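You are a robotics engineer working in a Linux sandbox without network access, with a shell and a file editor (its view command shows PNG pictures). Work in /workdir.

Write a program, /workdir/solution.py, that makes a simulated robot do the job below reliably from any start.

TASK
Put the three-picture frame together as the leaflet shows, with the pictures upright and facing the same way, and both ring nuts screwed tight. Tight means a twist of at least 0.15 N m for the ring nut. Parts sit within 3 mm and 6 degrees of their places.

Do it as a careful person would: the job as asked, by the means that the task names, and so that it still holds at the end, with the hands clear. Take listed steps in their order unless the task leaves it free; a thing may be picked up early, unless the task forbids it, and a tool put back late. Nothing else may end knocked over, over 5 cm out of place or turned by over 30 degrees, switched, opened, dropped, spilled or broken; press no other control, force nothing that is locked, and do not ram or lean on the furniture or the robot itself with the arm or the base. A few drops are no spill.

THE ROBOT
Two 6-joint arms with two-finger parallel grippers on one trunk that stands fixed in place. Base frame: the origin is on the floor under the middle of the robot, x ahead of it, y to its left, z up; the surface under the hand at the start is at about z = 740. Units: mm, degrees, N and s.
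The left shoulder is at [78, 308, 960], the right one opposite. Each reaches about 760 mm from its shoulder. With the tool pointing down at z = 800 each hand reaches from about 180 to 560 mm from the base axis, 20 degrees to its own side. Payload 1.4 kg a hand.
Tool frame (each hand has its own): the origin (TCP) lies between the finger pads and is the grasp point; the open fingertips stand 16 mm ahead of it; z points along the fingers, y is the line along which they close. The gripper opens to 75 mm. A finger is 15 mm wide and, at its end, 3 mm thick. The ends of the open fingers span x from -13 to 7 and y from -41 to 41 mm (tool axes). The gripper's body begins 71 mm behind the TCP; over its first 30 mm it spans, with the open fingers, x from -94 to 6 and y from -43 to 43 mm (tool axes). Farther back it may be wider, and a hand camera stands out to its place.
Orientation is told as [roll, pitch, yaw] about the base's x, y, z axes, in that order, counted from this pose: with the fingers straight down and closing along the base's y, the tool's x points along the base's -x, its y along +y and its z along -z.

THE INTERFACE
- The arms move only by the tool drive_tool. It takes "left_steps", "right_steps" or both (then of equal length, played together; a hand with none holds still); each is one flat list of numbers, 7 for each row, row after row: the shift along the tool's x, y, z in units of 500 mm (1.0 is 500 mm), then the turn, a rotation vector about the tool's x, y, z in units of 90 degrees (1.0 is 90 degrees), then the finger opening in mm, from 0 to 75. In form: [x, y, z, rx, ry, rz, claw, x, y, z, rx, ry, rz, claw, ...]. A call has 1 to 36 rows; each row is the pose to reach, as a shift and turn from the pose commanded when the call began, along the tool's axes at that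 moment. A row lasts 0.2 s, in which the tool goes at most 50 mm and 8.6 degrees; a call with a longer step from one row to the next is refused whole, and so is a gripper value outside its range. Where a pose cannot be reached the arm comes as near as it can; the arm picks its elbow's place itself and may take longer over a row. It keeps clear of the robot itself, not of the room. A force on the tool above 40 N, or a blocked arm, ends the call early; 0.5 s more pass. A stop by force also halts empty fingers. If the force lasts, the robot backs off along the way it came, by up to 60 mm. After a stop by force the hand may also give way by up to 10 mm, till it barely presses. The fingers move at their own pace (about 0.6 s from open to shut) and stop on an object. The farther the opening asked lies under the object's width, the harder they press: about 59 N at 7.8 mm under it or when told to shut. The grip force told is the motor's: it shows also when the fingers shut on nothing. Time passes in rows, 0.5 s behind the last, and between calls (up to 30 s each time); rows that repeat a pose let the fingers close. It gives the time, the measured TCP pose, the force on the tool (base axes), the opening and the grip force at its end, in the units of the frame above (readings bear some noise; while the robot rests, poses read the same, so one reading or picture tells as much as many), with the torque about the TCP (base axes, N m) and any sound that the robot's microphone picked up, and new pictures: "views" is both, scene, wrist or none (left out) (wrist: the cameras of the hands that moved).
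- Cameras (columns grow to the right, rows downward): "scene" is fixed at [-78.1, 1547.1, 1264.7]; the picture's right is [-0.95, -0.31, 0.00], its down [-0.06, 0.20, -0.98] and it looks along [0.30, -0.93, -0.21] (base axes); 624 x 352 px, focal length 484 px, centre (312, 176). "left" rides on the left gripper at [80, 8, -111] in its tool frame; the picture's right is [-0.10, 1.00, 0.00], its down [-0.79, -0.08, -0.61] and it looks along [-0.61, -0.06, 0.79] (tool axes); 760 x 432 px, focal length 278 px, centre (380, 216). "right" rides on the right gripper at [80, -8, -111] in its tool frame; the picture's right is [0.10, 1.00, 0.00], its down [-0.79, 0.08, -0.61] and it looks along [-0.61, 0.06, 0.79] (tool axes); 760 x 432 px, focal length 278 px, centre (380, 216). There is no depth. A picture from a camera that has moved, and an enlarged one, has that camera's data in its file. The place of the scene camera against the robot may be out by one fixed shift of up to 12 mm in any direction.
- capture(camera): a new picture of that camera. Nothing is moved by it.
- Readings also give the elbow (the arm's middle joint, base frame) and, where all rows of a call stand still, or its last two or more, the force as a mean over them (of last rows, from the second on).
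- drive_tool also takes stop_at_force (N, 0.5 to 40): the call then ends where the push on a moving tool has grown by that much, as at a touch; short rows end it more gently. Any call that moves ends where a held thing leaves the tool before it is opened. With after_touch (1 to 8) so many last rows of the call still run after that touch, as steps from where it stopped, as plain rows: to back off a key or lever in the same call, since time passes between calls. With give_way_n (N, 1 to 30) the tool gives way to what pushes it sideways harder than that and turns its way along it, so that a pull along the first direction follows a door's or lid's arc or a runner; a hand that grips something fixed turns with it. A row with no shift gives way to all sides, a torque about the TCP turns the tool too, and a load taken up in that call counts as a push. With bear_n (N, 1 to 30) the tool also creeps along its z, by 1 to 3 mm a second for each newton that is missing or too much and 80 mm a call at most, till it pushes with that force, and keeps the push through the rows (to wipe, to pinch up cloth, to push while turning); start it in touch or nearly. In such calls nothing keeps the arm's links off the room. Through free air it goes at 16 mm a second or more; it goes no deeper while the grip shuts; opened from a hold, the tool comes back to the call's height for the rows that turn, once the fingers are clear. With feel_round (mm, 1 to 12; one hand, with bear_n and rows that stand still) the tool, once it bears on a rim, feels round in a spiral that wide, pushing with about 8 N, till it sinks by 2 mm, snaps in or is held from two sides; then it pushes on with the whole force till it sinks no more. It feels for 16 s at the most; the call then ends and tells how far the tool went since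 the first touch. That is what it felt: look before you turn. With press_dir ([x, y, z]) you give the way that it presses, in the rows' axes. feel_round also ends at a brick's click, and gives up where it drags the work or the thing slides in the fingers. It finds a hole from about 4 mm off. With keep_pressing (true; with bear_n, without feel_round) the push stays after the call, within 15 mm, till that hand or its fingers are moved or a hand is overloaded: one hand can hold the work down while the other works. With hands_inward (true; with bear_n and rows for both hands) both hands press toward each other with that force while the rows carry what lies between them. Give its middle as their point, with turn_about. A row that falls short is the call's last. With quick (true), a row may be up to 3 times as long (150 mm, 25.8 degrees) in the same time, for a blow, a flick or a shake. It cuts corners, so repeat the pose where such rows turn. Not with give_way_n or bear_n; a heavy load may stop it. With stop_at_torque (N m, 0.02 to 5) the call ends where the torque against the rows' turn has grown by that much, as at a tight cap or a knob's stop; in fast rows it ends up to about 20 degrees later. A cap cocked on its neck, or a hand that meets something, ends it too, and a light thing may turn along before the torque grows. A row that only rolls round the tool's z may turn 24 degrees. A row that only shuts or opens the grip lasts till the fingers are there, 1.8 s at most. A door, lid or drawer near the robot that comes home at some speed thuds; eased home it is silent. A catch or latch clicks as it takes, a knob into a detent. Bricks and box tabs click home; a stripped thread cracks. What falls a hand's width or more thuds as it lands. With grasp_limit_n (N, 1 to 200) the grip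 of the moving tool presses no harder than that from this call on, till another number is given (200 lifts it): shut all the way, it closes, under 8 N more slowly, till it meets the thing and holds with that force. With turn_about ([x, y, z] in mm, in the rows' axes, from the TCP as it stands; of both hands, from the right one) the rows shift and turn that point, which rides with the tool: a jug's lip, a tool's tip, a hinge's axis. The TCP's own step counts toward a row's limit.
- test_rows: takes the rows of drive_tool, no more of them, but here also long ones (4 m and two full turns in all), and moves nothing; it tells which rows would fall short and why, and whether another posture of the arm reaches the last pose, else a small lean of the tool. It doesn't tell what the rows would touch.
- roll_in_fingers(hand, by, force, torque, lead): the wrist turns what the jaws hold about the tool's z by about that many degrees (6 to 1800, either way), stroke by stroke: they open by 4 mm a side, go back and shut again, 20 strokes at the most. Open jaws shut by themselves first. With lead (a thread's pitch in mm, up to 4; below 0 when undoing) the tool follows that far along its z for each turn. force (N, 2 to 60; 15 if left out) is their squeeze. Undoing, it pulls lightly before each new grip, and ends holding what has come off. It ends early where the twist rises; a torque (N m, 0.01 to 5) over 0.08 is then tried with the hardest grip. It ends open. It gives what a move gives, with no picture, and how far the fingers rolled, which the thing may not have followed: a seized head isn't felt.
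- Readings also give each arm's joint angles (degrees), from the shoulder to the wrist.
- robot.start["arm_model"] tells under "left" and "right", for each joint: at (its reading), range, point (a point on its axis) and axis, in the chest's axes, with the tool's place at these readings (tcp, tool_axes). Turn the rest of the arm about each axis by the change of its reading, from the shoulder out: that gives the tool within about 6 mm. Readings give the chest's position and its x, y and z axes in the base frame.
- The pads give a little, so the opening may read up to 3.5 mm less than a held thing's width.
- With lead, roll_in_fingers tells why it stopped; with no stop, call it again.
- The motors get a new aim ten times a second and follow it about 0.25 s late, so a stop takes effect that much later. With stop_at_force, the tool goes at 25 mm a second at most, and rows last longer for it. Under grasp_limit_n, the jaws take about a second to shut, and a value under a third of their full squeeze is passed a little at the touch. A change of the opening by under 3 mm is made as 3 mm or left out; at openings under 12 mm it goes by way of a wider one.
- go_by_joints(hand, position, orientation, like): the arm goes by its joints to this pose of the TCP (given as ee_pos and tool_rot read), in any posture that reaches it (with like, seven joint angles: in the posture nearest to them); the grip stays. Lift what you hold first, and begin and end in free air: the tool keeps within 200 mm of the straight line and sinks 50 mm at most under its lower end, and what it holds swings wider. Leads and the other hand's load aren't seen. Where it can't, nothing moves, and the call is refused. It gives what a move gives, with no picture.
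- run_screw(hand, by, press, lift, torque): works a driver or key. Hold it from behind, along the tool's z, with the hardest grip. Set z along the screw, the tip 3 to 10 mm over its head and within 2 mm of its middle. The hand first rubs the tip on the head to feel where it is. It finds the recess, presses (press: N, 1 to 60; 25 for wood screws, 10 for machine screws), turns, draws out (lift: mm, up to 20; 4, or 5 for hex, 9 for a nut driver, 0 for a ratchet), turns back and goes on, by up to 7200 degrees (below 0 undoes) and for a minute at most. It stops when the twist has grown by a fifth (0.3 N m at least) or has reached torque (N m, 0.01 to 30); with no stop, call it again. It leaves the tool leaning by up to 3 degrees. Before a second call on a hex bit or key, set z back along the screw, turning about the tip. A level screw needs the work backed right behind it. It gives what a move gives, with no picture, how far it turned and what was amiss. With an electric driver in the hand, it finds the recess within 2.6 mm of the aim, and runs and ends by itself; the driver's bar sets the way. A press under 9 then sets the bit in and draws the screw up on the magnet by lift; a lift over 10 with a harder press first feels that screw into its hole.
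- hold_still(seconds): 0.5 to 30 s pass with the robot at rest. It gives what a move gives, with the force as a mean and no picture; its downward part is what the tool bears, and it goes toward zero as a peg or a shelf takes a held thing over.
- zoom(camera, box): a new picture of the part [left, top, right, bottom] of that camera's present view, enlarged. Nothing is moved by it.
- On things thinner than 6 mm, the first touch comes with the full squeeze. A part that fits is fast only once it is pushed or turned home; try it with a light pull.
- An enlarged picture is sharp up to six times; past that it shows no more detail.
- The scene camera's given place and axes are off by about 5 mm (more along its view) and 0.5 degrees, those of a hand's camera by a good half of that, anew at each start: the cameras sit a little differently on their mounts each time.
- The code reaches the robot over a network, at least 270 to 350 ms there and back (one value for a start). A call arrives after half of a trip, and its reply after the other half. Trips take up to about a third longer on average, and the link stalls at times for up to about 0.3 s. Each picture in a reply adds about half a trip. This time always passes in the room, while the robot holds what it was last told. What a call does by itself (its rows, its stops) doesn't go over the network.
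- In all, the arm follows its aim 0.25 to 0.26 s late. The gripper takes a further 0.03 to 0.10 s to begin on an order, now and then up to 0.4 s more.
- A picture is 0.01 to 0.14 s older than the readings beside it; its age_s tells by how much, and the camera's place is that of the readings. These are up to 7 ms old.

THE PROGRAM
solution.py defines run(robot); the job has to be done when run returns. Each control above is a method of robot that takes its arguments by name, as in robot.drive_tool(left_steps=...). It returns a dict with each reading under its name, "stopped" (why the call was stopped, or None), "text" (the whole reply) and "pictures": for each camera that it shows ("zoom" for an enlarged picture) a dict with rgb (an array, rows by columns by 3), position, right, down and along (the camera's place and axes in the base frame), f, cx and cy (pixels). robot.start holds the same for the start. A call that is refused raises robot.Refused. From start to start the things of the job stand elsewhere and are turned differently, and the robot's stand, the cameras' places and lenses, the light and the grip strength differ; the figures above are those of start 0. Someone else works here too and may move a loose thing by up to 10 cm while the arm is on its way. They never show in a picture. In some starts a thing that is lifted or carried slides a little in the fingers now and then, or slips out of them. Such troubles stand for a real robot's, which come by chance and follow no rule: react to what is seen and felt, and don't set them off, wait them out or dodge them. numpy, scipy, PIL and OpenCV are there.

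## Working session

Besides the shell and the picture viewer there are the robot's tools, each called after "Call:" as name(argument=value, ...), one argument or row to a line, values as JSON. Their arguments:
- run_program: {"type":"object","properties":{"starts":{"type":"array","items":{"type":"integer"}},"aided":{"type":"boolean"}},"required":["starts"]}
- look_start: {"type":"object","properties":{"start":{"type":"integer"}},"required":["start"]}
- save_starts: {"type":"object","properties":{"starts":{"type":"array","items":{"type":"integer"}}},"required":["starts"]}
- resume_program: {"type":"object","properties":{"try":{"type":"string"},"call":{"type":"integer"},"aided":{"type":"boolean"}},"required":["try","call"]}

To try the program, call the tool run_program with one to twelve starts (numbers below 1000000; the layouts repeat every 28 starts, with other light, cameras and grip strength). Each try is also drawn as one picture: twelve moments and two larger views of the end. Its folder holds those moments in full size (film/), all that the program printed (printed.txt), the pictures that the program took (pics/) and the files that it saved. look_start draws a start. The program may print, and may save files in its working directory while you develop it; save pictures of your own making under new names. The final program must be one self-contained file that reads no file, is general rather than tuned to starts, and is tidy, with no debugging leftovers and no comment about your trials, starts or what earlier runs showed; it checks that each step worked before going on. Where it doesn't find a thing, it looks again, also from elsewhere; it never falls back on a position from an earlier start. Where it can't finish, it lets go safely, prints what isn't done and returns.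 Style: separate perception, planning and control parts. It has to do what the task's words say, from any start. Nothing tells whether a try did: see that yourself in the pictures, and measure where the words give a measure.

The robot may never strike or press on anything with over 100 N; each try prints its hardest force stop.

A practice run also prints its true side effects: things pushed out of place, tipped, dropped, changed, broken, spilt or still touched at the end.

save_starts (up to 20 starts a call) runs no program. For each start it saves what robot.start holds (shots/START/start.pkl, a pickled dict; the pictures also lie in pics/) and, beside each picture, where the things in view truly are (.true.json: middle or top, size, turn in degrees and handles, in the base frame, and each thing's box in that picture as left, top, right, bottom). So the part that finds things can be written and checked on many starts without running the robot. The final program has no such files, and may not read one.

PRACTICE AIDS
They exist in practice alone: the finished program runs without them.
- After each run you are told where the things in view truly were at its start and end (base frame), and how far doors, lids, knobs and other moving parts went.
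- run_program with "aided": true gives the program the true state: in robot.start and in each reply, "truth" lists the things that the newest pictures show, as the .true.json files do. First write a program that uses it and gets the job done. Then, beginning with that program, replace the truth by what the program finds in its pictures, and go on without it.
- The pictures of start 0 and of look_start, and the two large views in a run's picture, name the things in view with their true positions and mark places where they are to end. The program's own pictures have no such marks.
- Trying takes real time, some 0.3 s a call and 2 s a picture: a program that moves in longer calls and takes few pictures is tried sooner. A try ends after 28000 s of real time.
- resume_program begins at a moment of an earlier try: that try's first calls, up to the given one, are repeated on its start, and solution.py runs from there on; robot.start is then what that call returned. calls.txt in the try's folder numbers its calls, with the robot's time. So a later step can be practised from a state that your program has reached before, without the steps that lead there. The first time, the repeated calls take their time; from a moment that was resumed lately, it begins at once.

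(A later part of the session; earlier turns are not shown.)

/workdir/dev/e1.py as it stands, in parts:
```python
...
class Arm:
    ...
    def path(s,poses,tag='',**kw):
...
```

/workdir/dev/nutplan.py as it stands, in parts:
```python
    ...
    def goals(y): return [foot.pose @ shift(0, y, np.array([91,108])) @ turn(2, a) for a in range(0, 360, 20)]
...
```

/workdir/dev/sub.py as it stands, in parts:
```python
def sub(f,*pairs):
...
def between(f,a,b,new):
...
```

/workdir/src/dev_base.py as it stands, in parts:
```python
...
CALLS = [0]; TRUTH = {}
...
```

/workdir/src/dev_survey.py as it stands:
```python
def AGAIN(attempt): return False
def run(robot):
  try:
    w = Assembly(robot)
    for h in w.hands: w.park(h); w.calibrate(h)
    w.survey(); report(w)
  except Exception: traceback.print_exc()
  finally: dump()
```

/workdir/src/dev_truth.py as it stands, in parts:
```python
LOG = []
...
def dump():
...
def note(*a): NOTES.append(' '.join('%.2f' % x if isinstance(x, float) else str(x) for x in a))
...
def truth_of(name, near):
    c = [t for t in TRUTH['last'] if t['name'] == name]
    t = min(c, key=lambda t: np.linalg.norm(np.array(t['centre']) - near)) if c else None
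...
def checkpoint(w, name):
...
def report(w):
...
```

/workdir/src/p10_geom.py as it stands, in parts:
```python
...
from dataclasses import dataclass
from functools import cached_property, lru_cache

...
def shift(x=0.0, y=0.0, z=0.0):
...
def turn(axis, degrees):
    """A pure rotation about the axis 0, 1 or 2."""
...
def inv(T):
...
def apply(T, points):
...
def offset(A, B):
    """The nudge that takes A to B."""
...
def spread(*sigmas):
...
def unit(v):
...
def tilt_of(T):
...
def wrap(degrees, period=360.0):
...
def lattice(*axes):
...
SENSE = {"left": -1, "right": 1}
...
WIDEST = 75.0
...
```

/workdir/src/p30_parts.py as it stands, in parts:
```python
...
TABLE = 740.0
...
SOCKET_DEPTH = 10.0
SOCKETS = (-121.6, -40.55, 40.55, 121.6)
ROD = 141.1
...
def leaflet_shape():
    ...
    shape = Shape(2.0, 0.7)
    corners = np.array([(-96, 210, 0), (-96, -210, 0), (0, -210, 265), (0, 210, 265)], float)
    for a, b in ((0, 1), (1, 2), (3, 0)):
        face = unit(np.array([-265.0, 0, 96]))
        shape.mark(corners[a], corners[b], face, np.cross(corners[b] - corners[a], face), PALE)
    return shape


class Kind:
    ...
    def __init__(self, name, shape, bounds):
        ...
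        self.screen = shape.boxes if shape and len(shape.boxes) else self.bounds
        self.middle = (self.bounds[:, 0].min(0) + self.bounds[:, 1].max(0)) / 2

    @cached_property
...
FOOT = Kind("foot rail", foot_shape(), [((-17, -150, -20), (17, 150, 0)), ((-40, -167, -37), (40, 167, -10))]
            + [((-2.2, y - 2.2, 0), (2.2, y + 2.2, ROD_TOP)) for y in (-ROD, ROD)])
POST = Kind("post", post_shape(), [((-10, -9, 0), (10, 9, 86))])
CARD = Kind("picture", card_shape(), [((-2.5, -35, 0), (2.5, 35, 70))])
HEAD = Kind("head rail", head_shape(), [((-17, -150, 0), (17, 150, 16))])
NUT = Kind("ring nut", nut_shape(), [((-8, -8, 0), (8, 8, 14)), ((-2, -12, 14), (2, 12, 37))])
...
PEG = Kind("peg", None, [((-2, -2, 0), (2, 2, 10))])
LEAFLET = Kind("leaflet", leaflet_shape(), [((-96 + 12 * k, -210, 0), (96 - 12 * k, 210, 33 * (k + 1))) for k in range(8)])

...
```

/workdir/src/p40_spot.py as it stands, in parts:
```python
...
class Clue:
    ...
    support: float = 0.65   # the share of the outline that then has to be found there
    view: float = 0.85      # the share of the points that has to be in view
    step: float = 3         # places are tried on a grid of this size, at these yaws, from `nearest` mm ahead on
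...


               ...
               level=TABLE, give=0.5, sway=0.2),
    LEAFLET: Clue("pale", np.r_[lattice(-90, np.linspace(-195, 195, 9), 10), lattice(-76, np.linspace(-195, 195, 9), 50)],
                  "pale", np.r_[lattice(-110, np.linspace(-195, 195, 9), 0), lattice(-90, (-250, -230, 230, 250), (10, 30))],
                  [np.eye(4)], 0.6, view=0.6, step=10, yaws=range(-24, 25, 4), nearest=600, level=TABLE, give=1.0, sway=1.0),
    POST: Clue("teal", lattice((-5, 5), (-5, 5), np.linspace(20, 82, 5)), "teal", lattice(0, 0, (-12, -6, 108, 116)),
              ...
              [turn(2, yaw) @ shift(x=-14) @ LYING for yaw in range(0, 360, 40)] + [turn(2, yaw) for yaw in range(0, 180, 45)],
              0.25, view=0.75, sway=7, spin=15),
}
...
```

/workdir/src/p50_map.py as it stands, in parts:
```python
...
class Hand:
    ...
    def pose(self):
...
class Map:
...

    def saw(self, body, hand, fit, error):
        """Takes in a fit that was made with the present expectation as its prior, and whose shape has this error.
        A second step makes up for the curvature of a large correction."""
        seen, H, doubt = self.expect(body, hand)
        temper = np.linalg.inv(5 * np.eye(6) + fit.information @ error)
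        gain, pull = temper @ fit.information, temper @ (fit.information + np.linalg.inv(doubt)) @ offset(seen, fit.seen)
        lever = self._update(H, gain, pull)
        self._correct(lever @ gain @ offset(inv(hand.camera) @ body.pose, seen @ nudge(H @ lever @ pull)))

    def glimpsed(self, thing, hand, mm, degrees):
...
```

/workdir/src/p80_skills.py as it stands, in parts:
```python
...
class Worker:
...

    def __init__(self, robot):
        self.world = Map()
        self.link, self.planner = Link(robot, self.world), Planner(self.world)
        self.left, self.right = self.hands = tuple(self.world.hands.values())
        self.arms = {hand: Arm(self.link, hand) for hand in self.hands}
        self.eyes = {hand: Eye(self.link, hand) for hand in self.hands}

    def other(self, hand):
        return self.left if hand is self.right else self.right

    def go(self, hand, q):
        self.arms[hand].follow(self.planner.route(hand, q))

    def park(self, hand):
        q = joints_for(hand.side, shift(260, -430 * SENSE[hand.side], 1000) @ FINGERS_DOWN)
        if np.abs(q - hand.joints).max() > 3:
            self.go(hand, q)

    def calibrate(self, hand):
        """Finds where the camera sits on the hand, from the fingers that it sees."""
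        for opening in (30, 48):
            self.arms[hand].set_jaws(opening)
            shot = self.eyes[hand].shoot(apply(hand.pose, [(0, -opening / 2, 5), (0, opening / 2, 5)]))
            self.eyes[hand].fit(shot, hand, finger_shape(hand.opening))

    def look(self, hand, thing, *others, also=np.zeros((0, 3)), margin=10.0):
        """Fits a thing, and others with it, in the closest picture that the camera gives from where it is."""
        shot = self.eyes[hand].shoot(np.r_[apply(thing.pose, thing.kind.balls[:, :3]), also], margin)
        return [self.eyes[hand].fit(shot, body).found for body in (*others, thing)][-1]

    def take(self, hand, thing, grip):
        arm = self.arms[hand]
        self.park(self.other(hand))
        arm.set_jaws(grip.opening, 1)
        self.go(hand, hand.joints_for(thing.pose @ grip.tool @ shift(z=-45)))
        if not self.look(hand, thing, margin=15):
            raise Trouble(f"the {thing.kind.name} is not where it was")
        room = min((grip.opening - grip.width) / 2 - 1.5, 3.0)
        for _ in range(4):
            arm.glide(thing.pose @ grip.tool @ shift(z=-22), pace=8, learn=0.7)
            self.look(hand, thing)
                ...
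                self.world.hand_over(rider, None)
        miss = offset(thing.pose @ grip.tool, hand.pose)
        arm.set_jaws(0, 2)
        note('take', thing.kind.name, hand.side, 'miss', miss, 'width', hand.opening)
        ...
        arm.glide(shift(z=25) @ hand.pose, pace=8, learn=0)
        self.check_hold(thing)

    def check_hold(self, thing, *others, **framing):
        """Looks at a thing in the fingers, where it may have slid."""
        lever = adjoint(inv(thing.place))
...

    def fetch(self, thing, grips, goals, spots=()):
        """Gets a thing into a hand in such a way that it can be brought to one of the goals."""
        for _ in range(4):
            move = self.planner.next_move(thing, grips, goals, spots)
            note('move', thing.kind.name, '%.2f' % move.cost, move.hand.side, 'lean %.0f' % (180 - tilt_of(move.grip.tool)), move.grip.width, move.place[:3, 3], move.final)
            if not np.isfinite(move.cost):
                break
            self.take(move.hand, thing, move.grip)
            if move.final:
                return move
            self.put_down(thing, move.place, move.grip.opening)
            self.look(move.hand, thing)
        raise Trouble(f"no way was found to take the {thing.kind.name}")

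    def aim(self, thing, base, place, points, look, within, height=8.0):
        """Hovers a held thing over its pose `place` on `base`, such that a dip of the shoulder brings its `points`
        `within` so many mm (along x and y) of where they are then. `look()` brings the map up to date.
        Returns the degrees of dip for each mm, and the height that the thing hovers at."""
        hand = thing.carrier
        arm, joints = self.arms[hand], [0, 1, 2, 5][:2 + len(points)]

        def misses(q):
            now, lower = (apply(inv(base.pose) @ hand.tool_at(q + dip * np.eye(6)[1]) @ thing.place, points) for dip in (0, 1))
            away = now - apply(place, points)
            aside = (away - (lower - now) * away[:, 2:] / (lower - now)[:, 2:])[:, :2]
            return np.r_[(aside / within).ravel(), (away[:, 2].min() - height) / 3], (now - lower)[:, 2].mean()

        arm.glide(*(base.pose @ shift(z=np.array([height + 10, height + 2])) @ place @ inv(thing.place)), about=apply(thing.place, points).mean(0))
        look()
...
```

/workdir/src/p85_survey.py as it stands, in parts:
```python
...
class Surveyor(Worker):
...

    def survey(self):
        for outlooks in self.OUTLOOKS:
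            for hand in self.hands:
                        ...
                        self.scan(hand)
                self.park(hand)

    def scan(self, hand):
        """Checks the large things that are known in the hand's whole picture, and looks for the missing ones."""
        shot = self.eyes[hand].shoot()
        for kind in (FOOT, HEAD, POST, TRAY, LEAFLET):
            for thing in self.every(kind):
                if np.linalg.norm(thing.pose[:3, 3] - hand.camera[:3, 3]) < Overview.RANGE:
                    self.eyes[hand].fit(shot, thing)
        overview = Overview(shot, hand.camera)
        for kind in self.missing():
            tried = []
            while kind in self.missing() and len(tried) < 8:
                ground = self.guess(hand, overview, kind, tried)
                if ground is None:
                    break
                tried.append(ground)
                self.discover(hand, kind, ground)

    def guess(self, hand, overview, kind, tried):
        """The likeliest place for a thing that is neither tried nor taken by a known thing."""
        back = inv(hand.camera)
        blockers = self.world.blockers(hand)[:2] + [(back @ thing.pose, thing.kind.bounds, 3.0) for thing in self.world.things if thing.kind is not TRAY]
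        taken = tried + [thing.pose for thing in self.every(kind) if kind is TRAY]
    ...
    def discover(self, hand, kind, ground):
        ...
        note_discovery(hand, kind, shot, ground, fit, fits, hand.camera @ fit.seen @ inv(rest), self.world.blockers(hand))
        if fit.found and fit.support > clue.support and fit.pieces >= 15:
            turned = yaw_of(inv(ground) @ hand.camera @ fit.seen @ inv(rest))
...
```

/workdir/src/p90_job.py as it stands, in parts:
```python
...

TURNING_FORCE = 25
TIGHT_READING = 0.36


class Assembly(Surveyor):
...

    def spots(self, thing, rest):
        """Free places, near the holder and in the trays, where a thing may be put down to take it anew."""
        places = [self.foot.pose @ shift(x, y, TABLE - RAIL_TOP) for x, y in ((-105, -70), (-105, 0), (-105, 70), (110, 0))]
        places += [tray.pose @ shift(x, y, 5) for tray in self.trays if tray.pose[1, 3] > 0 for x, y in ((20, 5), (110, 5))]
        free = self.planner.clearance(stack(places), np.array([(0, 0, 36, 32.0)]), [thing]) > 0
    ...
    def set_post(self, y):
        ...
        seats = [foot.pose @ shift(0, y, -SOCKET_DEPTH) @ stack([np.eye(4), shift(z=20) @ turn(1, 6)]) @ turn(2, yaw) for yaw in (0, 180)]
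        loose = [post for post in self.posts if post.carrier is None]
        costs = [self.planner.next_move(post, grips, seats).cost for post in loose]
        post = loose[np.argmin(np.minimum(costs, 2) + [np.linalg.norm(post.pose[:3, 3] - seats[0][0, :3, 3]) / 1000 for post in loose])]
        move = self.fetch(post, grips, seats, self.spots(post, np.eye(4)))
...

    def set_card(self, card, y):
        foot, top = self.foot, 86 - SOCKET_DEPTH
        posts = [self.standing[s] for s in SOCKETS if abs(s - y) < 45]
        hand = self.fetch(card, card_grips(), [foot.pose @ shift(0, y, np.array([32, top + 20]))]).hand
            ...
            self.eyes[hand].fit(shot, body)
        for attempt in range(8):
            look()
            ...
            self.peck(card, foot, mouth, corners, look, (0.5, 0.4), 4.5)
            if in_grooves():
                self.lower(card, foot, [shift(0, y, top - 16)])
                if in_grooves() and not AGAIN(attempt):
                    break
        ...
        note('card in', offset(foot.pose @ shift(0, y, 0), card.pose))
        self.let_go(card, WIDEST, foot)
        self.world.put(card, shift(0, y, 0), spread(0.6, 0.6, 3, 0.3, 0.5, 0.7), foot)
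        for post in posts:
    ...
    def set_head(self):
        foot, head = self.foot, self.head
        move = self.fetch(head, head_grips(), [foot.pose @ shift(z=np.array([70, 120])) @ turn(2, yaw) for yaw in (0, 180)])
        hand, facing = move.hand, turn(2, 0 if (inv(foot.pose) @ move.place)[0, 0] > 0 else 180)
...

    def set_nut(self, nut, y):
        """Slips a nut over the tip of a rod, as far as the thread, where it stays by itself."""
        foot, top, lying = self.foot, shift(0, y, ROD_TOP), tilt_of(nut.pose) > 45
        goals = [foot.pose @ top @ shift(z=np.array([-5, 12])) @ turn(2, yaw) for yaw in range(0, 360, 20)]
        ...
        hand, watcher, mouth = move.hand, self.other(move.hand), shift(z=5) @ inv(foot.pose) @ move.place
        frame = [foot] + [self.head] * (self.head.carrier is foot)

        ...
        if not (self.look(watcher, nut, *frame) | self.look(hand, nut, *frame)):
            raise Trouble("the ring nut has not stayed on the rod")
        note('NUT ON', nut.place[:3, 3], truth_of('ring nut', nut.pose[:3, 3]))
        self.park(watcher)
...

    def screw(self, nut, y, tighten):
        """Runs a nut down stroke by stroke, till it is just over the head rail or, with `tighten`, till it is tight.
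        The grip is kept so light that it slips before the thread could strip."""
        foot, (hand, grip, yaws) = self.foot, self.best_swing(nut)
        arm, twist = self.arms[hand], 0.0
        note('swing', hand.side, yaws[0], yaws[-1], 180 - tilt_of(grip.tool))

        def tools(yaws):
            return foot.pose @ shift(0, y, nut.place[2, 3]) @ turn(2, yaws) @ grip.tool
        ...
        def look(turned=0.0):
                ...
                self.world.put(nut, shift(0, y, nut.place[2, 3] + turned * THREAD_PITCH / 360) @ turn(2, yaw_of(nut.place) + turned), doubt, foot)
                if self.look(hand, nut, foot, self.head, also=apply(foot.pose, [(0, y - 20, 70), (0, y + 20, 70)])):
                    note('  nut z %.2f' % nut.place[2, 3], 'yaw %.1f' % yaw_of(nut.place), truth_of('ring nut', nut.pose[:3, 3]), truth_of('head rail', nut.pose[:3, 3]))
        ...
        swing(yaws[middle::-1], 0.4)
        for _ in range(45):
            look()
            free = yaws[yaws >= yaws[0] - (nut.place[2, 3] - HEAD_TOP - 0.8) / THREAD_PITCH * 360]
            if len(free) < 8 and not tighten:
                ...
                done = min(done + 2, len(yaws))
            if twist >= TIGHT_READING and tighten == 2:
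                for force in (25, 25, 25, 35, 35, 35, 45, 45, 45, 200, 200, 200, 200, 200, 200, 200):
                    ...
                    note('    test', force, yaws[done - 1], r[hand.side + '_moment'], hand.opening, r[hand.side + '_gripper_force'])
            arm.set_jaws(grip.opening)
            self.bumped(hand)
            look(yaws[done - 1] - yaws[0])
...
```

```bash
cd /workdir; python3 - <<'E'
import sys; sys.path.insert(0,'dev')
from sub import *
sub('p30_parts.py','''    corners = np.array([(-96, 210, 0), (-96, -210, 0), (0, -210, 265), (0, 210, 265)], float)
    for a, b in ((0, 1), (1, 2), (3, 0)):
        face = unit(np.array([-265.0, 0, 96]))
''','''    corners = np.array([(-96, 210, 0), (-96, -210, 0), (37, -210, 265), (37, 210, 265)], float)
    face = unit(np.array([-265.0, 0, 133]))
    for a, b in ((0, 1), (1, 2), (3, 0)):
''','((-96 + 12 * k, -210, 0), (96 - 12 * k, 210, 33 * (k + 1)))','((-96 + 16 * k, -210, 0), (96, 210, 33 * (k + 1)))',
'''        self.middle = (self.bounds[:, 0].min(0) + self.bounds[:, 1].max(0)) / 2
''','''        low, high = self.bounds[:, 0].min(0), self.bounds[:, 1].max(0)
        self.middle, self.size = (low + high) / 2, (high - low).max()
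''')
sub('p40_spot.py',"lattice(-76, np.linspace(-195, 195, 9), 50)","lattice(-71, np.linspace(-195, 195, 9), 50)",
"    view: float = 0.85 ","    pieces: int = 15        # and the number of its pieces that have to show\n    view: float = 0.85 ",
"0.25, view=0.75, sway=7","0.25, pieces=32, view=0.75, sway=7","0.6, view=0.6, step=10","0.6, pieces=13, view=0.6, step=10")
sub('p50_map.py','''    def saw(self, body, hand, fit, error):
        """Takes in a fit that was made with the present expectation as its prior, and whose shape has this error.
        A second step makes up for the curvature of a large correction."""
        seen, H, doubt = self.expect(body, hand)
''','''    def saw(self, body, hand, fit, error):
        """Takes in a fit that was made with the present expectation as its prior, and whose shape has this error.
        From afar the size of a thing tells little of its distance. A second step makes up for the curvature of a
        large correction."""
        seen, H, doubt = self.expect(body, hand)
        ray = inv(seen)[:3, 3]
        if np.linalg.norm(ray) > 280:
            error = error + np.pad(np.outer(unit(ray), unit(ray)), (0, 3)) * (2.5 * (np.linalg.norm(ray) - 280) / body.kind.size) ** 2
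''')
sub('p85_survey.py',"fit.pieces >= 15","fit.pieces >= clue.pieces",
'''    def survey(self):
        for outlooks''','''    def loose(self, kind):
        """The things of a kind that are not yet part of the frame."""
        return [thing for thing in self.every(kind) if not isinstance(thing.carrier, Thing)]

    def survey(self):
        """Forgets what stands on the table, apart from the frame, and finds it anew."""
        for thing in [thing for thing in self.world.things if thing.carrier is None and thing.kind is not FOOT]:
            self.world.remove(thing)
        self.shunned = self.shunned[-6:]
        for outlooks''','''                self.park(hand)

''','''                self.park(hand)
        for thing in [thing for thing in self.world.things if thing.kind in (POST, CARD, HEAD) and thing.carrier is None]:
            self.world.rests(thing, (0, 0, 0), self.floor_under(thing), 0.5)
        for tray in self.every(TRAY):
            for y in (-40, 50) * bool(tray.pose[1, 3] > 0):
                self.world.add(PEG, turn(2, 180 * (tray.pose[0, 0] < 0)) @ shift(70, y, 5), 1e-4 * np.eye(6), tray)

    def floor_under(self, thing):
        return TABLE + 5 * any(np.all(np.abs(apply(inv(tray.pose), thing.pose[:3, 3])[:2]) < (160, 100)) for tray in self.every(TRAY))

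    def inspect(self, thing):
        """Finds a small thing anew from close by, along with what is around it."""
        point = apply(thing.pose, thing.kind.middle)
        hand = self.left if point[1] > 0 else self.right
        self.park(self.other(hand))
        self.go(hand, self.planner.viewpoint(hand, point, 260, room=40))
        self.world.remove(thing)
        self.scan(hand)
        if thing.kind in self.missing():
            raise Trouble(f"the {thing.kind.name} is not where it was")
        return self.every(thing.kind)[-1]

''')
sub('p80_skills.py','''for hand in self.hands}

    def other''','''for hand in self.hands}
        self.move, self.home, self.shunned = None, None, []

    def other''','''        if not self.look(hand, thing, margin=15):
            raise Trouble(f"the {thing.kind.name} is not where it was")
''','''        self.shunned.append(thing.pose @ grip.tool)
        if not self.look(hand, thing, margin=15):
            self.world.loosen(thing, spread([3] * 3, [3] * 3))
            if not self.look(hand, thing, margin=25):
                raise Trouble(f"the {thing.kind.name} is not where it was")
''','''        miss = offset(thing.pose @ grip.tool, hand.pose)
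''','''        miss, self.home = offset(thing.pose @ grip.tool, hand.pose), thing.pose
''','''        self.check_hold(thing)

    def check_hold''','''        self.check_hold(thing)
        self.shunned.pop()

    def check_hold''')
between('p80_skills.py','    def fetch(','    def aim(','''    def fetch(self, thing, grips, goals, spots=()):
        """Gets a thing into a hand in such a way that it can be brought to one of the goals."""
        for _ in range(5):
            if thing.carrier is None:
                self.move = move = self.planner.next_move(thing, grips, goals, spots, self.shunned)
                note('move', thing.kind.name, '%.2f' % move.cost, move.hand.side, 'lean %.0f' % (180 - tilt_of(move.grip.tool)), move.grip.width, move.place[:3, 3], move.final)
                if not np.isfinite(move.cost):
                    break
                self.take(move.hand, thing, move.grip)
            if self.move.final:
                return self.move
            self.put_down(thing, self.move.place, self.move.grip.opening)
            self.world.loosen(thing, spread([1] * 3, [2] * 3))
            self.look(self.move.hand, thing)
        raise Trouble(f"no way was found to take the {thing.kind.name}")

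    def held(self):
        return next((thing for thing in self.world.things if isinstance(thing.carrier, Hand)), None)

    def draw_clear(self, hand):
        """Takes a hand straight up, till it is clear of everything along with what it holds."""
        poses = shift(z=np.arange(0.0, 121, 10)) @ hand.pose
        poses = poses[np.minimum.accumulate(np.isfinite(hand.joints_for(poses)).all(1))]
        clear = np.flatnonzero(self.planner.clearance(poses, self.planner.bulk(hand)) > 15) if len(poses) else []
        if len(poses) > 1 and 0 not in clear:
            self.arms[hand].glide(poses[clear[0] if len(clear) else -1], pace=8, learn=0)

''')
sub('p90_job.py','''TURNING_FORCE = 25
TIGHT_READING = 0.36
''','''PICTURE_PLACES = {"flower": 81.1, "elephant": 0.0, "fish": -81.1}
TURNING_FORCE = 30
TIGHT_READING = 0.45
''','''    def spots(self''','''    def __init__(self, robot):
        super().__init__(robot)
        self.foot, self.standing, self.nuts, self.pictures = None, {}, {}, dict(PICTURE_PLACES)

    def steps(self):
        """What is to be done, in order. The first nut waits just over the head rail, so that it does not lever the
        rail's other end up."""
        return [("finding the parts", self.take_stock),
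                *[(f"post {k + 1}", partial(self.set_post, SOCKETS[socket])) for k, socket in enumerate((1, 0, 2, 3))],
                *[(f"picture {k + 1}", self.set_card) for k in range(3)],
                ("the head rail", self.set_head),
                ("putting on the right ring nut", partial(self.set_nut, -ROD)),
                ("running down the right ring nut", partial(self.screw, -ROD, False)),
                ("putting on the left ring nut", partial(self.set_nut, ROD)),
                ("tightening the left ring nut", partial(self.screw, ROD, True)),
                ("tightening the right ring nut", partial(self.screw, -ROD, True)),
                ("checking the left ring nut", partial(self.screw, ROD, True))]

    def attempt(self, step):
        """Does a step, and starts it again after trouble; tells whether it was done."""
        for count in range(5):
            try:
                if count:
                    self.recover(keep=count % 2)
                step()
                return True
            except Trouble as trouble:
                print(f"Trouble: {trouble}.")
                note('TROUBLE c%d' % CALLS[0], trouble); on_trouble(self)
        return False

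    def recover(self, keep):
        """Brings the hands clear and the map up to date. With `keep`, what is still in the fingers stays there."""
        thing = self.held()
        if thing and thing.carrier.opening < self.move.grip.width - 9:
            self.world.remove(thing)
            thing = None
        for hand in self.hands:
            if not thing or thing.carrier is not hand:
                self.arms[hand].set_jaws(np.clip(hand.opening + 15, 40, WIDEST) if self.arms[hand].jaws < 20 else self.arms[hand].jaws, grasp_limit_n=200)
            self.world.jolted(hand)
            self.draw_clear(hand)
        if thing and keep:
            return self.check_hold(thing)
        if thing:
            self.put_away(thing)
        for hand in self.hands:
            self.park(hand)
        if self.foot:
            self.survey()

    def put_away(self, thing):
        """Puts a held thing down on a free spot, or else where it was taken."""
        hand, grip = thing.carrier, self.move.grip._replace(tool=inv(thing.place))
        spots = self.spots(thing, LYING if tilt_of(self.home) > 45 else np.eye(4)) if thing.kind in (POST, NUT) else []
        costs = [self.planner.effort(hand, spot, [grip], [thing])[0] for spot in spots]
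        self.put_down(thing, [*spots, self.home][np.argmin([*costs, 3.0])], grip.opening)

    def leave(self):
        """Lets go of everything and takes the hands out of the way."""
        for _ in range(2):
            try:
                thing = self.held()
                for hand in self.hands:
                    if self.arms[hand].jaws < 20 and not (thing and thing.carrier is hand):
                        self.arms[hand].set_jaws(60)
                    self.draw_clear(hand)
                if thing:
                    self.put_away(thing)
                for hand in self.hands:
                    self.park(hand)
                return
            except Trouble as trouble:
                print(f"Trouble: {trouble}.")

    def part(self, kind):
        """The loose things of a kind; only the one in the fingers if there is one."""
        things = self.loose(kind)
        if not things:
            raise Trouble(f"no {kind.name} is to be seen")
        return [thing for thing in things if thing.carrier] or things

    def take_stock(self):
        for hand in self.hands:
            self.park(hand)
            self.calibrate(hand)
        self.survey()
        if not self.every(FOOT):
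            raise Trouble("the foot rail is not to be seen")
        foot = self.every(FOOT)[0]
        for hand in self.hands:
            for slant in (0.7, 0.1):
                side = SENSE[hand.side]
                self.go(hand, self.planner.viewpoint(hand, foot.pose[:3, 3] - (0, 60 * side, 0), 260, np.array([0.5, slant * side, -1])))
                self.eyes[hand].fit(self.eyes[hand].shoot(), foot)
            self.park(hand)
        self.foot = foot
        report(self)

    def spots(self''',
"for tray in self.trays if","for tray in self.every(TRAY) if",
'''        loose = [post for post in self.posts if post.carrier is None]
        costs = [self.planner.next_move(post, grips, seats).cost for post in loose]
''','''        loose = self.part(POST)
        costs = [self.planner.next_move(post, grips, seats, (), self.shunned).cost for post in loose]
''','''    def set_card(self, card, y):
        foot, top = self.foot, 86 - SOCKET_DEPTH
''','''    def set_card(self):
        """Sets the nearest picture where the leaflet has it."""
        card = min(self.part(CARD), key=lambda card: card.pose[0, 3])
        name = min(self.pictures, key=lambda name: abs(wrap(card.hue - ART_HUES[name])))
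        foot, top, y = self.foot, 86 - SOCKET_DEPTH, self.pictures[name]
''',"                if in_grooves() and not AGAIN(attempt):","                if in_grooves():","for attempt in range(8):","for _ in range(8):",
'''        self.let_go(card, WIDEST, foot)
''','''        del self.pictures[name]
        self.let_go(card, WIDEST, foot)
''',"foot, head = self.foot, self.head\n","foot, head = self.foot, self.part(HEAD)[0]\n",
'''    def set_nut(self, nut, y):
        """Slips a nut over the tip of a rod, as far as the thread, where it stays by itself."""
''','''    def set_nut(self, y):
        """Slips a nut over the tip of a rod, as far as the thread, where it stays by itself."""
        nut = min(self.part(NUT), key=lambda nut: nut.pose[0, 3])
        if nut.carrier is None:
            nut = self.inspect(nut)
''',"frame = [foot] + [self.head] * (self.head.carrier is foot)","frame = [foot, *self.every(HEAD)]",
'''            raise Trouble("the ring nut has not stayed on the rod")
''','''            self.world.remove(nut)
            raise Trouble("the ring nut has not stayed on the rod")
        self.nuts[y] = nut
''','''[1:]


    def screw(self, nut, y, tighten):
        """Runs a nut down stroke by stroke, till it is just over the head rail or, with `tighten`, till it is tight.
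        The grip is kept so light that it slips before the thread could strip."""
        foot, (hand, grip, yaws) = self.foot, self.best_swing(nut)
''','''[1:]

    def screw(self, y, tighten):
        """Runs a nut down stroke by stroke, till it is just over the head rail or, with `tighten`, till it is tight."""
        foot, nut = self.foot, self.nuts[y]
        hand, grip, yaws = self.best_swing(nut)
''',"nut, foot, self.head, also","nut, foot, *self.every(HEAD), also",
'''        for _ in range(45):
            look()
''','''        look()
        for _ in range(45):
''')
between('p90_job.py',"            if twist >= TIGHT_READING and tighten == 2:","            arm.set_jaws(grip.opening)\n","")
sub('p10_geom.py',"import cached_property, lru_cache","import cached_property, lru_cache, partial")
open('src/p99_run.py','w').write('''def run(robot):
    job = Assembly(robot)
    steps = job.steps()
    while steps and job.attempt(steps[0][1]):
        step_done(job, steps[0][0])
        steps.pop(0)
    job.leave()
    print("Not done: " + "; ".join(name for name, _ in steps) + "." if steps else "The frame is put together.")
''')
open('src/dev_full.py','w').write('''
_run = run
def step_done(job, name):
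    note('DONE c%d' % CALLS[0], 't%d' % LOG[-1]['t'], name); checkpoint(job, 'c%d' % CALLS[0]); NOTES.pop(); dump_notes()
def on_trouble(job): pass
def dump_notes(): open('notes.txt', 'w').write('\\n'.join(NOTES) + '\\n')
def run(robot):
    try: _run(robot)
    except Exception: traceback.print_exc(); note('CRASH', traceback.format_exc()[-300:])
    finally: dump()
''')
sub('dev_truth.py',"c = [t for t in TRUTH['last'] if","c = [t for t in TRUTH.get('last', []) if")
E
grep -n "shunned" src/p60_plan.py; ./mk.sh src/dev_truth.py src/dev_full.py; sed -n '/def screw/,$p' src/p90_job.py
```

```text
144:    def next_move(self, thing, grips, goals, spots=(), shunned=()):
146:        the cost of the whole way, the hand, the grip, and where to put the thing. Tool poses near the shunned
155:        for tool in shunned:
    def screw(self, y, tighten):
        """Runs a nut down stroke by stroke, till it is just over the head rail or, with `tighten`, till it is tight."""
        foot, nut = self.foot, self.nuts[y]
        hand, grip, yaws = self.best_swing(nut)
        arm, twist = self.arms[hand], 0.0
        note('swing', hand.side, yaws[0], yaws[-1], 180 - tilt_of(grip.tool))

        def tools(yaws):
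            return foot.pose @ shift(0, y, nut.place[2, 3]) @ turn(2, yaws) @ grip.tool

        def swing(yaws, learn=0.0):
            return arm.follow(hand.joints_for(tools(yaws)), learn)[hand.side + "_moment"][2]

        def look(turned=0.0):
            for doubt in (spread(0.2, 0.2, 0.4, 0.5, 0.5, 5 + abs(turned) / 6), spread(0.3, 0.3, 2, 2, 2, 50)):
                self.world.put(nut, shift(0, y, nut.place[2, 3] + turned * THREAD_PITCH / 360) @ turn(2, yaw_of(nut.place) + turned), doubt, foot)
                if self.look(hand, nut, foot, *self.every(HEAD), also=apply(foot.pose, [(0, y - 20, 70), (0, y + 20, 70)])):
                    note('  nut z %.2f' % nut.place[2, 3], 'yaw %.1f' % yaw_of(nut.place), truth_of('ring nut', nut.pose[:3, 3]), truth_of('head rail', nut.pose[:3, 3]))
                    return
                turned = 0.0
            raise Trouble("the ring nut is not seen on its rod")

        self.park(self.other(hand))
        arm.set_jaws(grip.opening, 1, grasp_limit_n=TURNING_FORCE)
        middle = len(yaws) // 2
        self.go(hand, hand.joints_for(tools(yaws[middle]) @ shift(z=-45)))
        for back in (15, 0):
            look()
            arm.glide(tools(yaws[middle]) @ shift(z=-back), learn=0.7)
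        swing(yaws[middle::-1], 0.4)
        look()
        for _ in range(45):
            free = yaws[yaws >= yaws[0] - (nut.place[2, 3] - HEAD_TOP - 0.8) / THREAD_PITCH * 360]
            if len(free) < 8 and not tighten:
                break
            arm.set_jaws(0)
            done = max(len(free), 1)
            try:
                if done > 1:
                    swing(free)
            except Trouble:
                pass
            while tighten and done < len(yaws) and twist < TIGHT_READING:
                twist = swing(yaws[done:done + 2])
                note('    twist', yaws[done], twist, hand.opening)
                done = min(done + 2, len(yaws))
            arm.set_jaws(grip.opening)
            self.bumped(hand)
            look(yaws[done - 1] - yaws[0])
            if twist >= TIGHT_READING:
                break
            swing(yaws[done - 1::-1], 0.4)
        else:
            raise Trouble("the ring nut does not run down its rod")
        arm.glide(shift(z=45) @ hand.pose if np.isfinite(hand.joints_for(shift(z=45) @ hand.pose)).all() else hand.pose @ shift(z=-45), pace=10, learn=0)
        arm.set_jaws(grip.opening, 1, grasp_limit_n=200)
```

```bash
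cd /workdir; ls; wc -l src/*.py solution.py; cat mk.sh; cat nt
```

```text
blob.sh
dev
dump.py
k0.py
lib0.py
mk.sh
mont.py
nt
pics
runs
shots
solution.py
src
start0
t.py
view
    35 src/dev_base.py
     1 src/dev_blob.py
    19 src/dev_collect.py
    10 src/dev_full.py
    18 src/dev_j.py
    11 src/dev_nut.py
    43 src/dev_post.py
    16 src/dev_probe.py
     8 src/dev_survey.py
    79 src/dev_truth.py
    55 src/off.py
   218 src/p10_geom.py
   264 src/p20_fit.py
   162 src/p30_parts.py
   113 src/p40_spot.py
   207 src/p50_map.py
   171 src/p60_plan.py
    51 src/p61_grips.py
   158 src/p70_ctrl.py
   173 src/p80_skills.py
   107 src/p85_survey.py
   377 src/p90_job.py
     8 src/p99_run.py
  2133 solution.py
  4437 total
#!/bin/bash
cat src/p[0-9]*.py > solution.py
if [ -n "$1" ]; then cat src/dev_base.py "$@" >> solution.py; fi
python3 -c "import solution"
#!/bin/bash
for d in "$@"; do echo "== $d"; grep -v '^  v.*\] sd' runs/$d/notes.txt | cut -c1-${W:-130}; done
```

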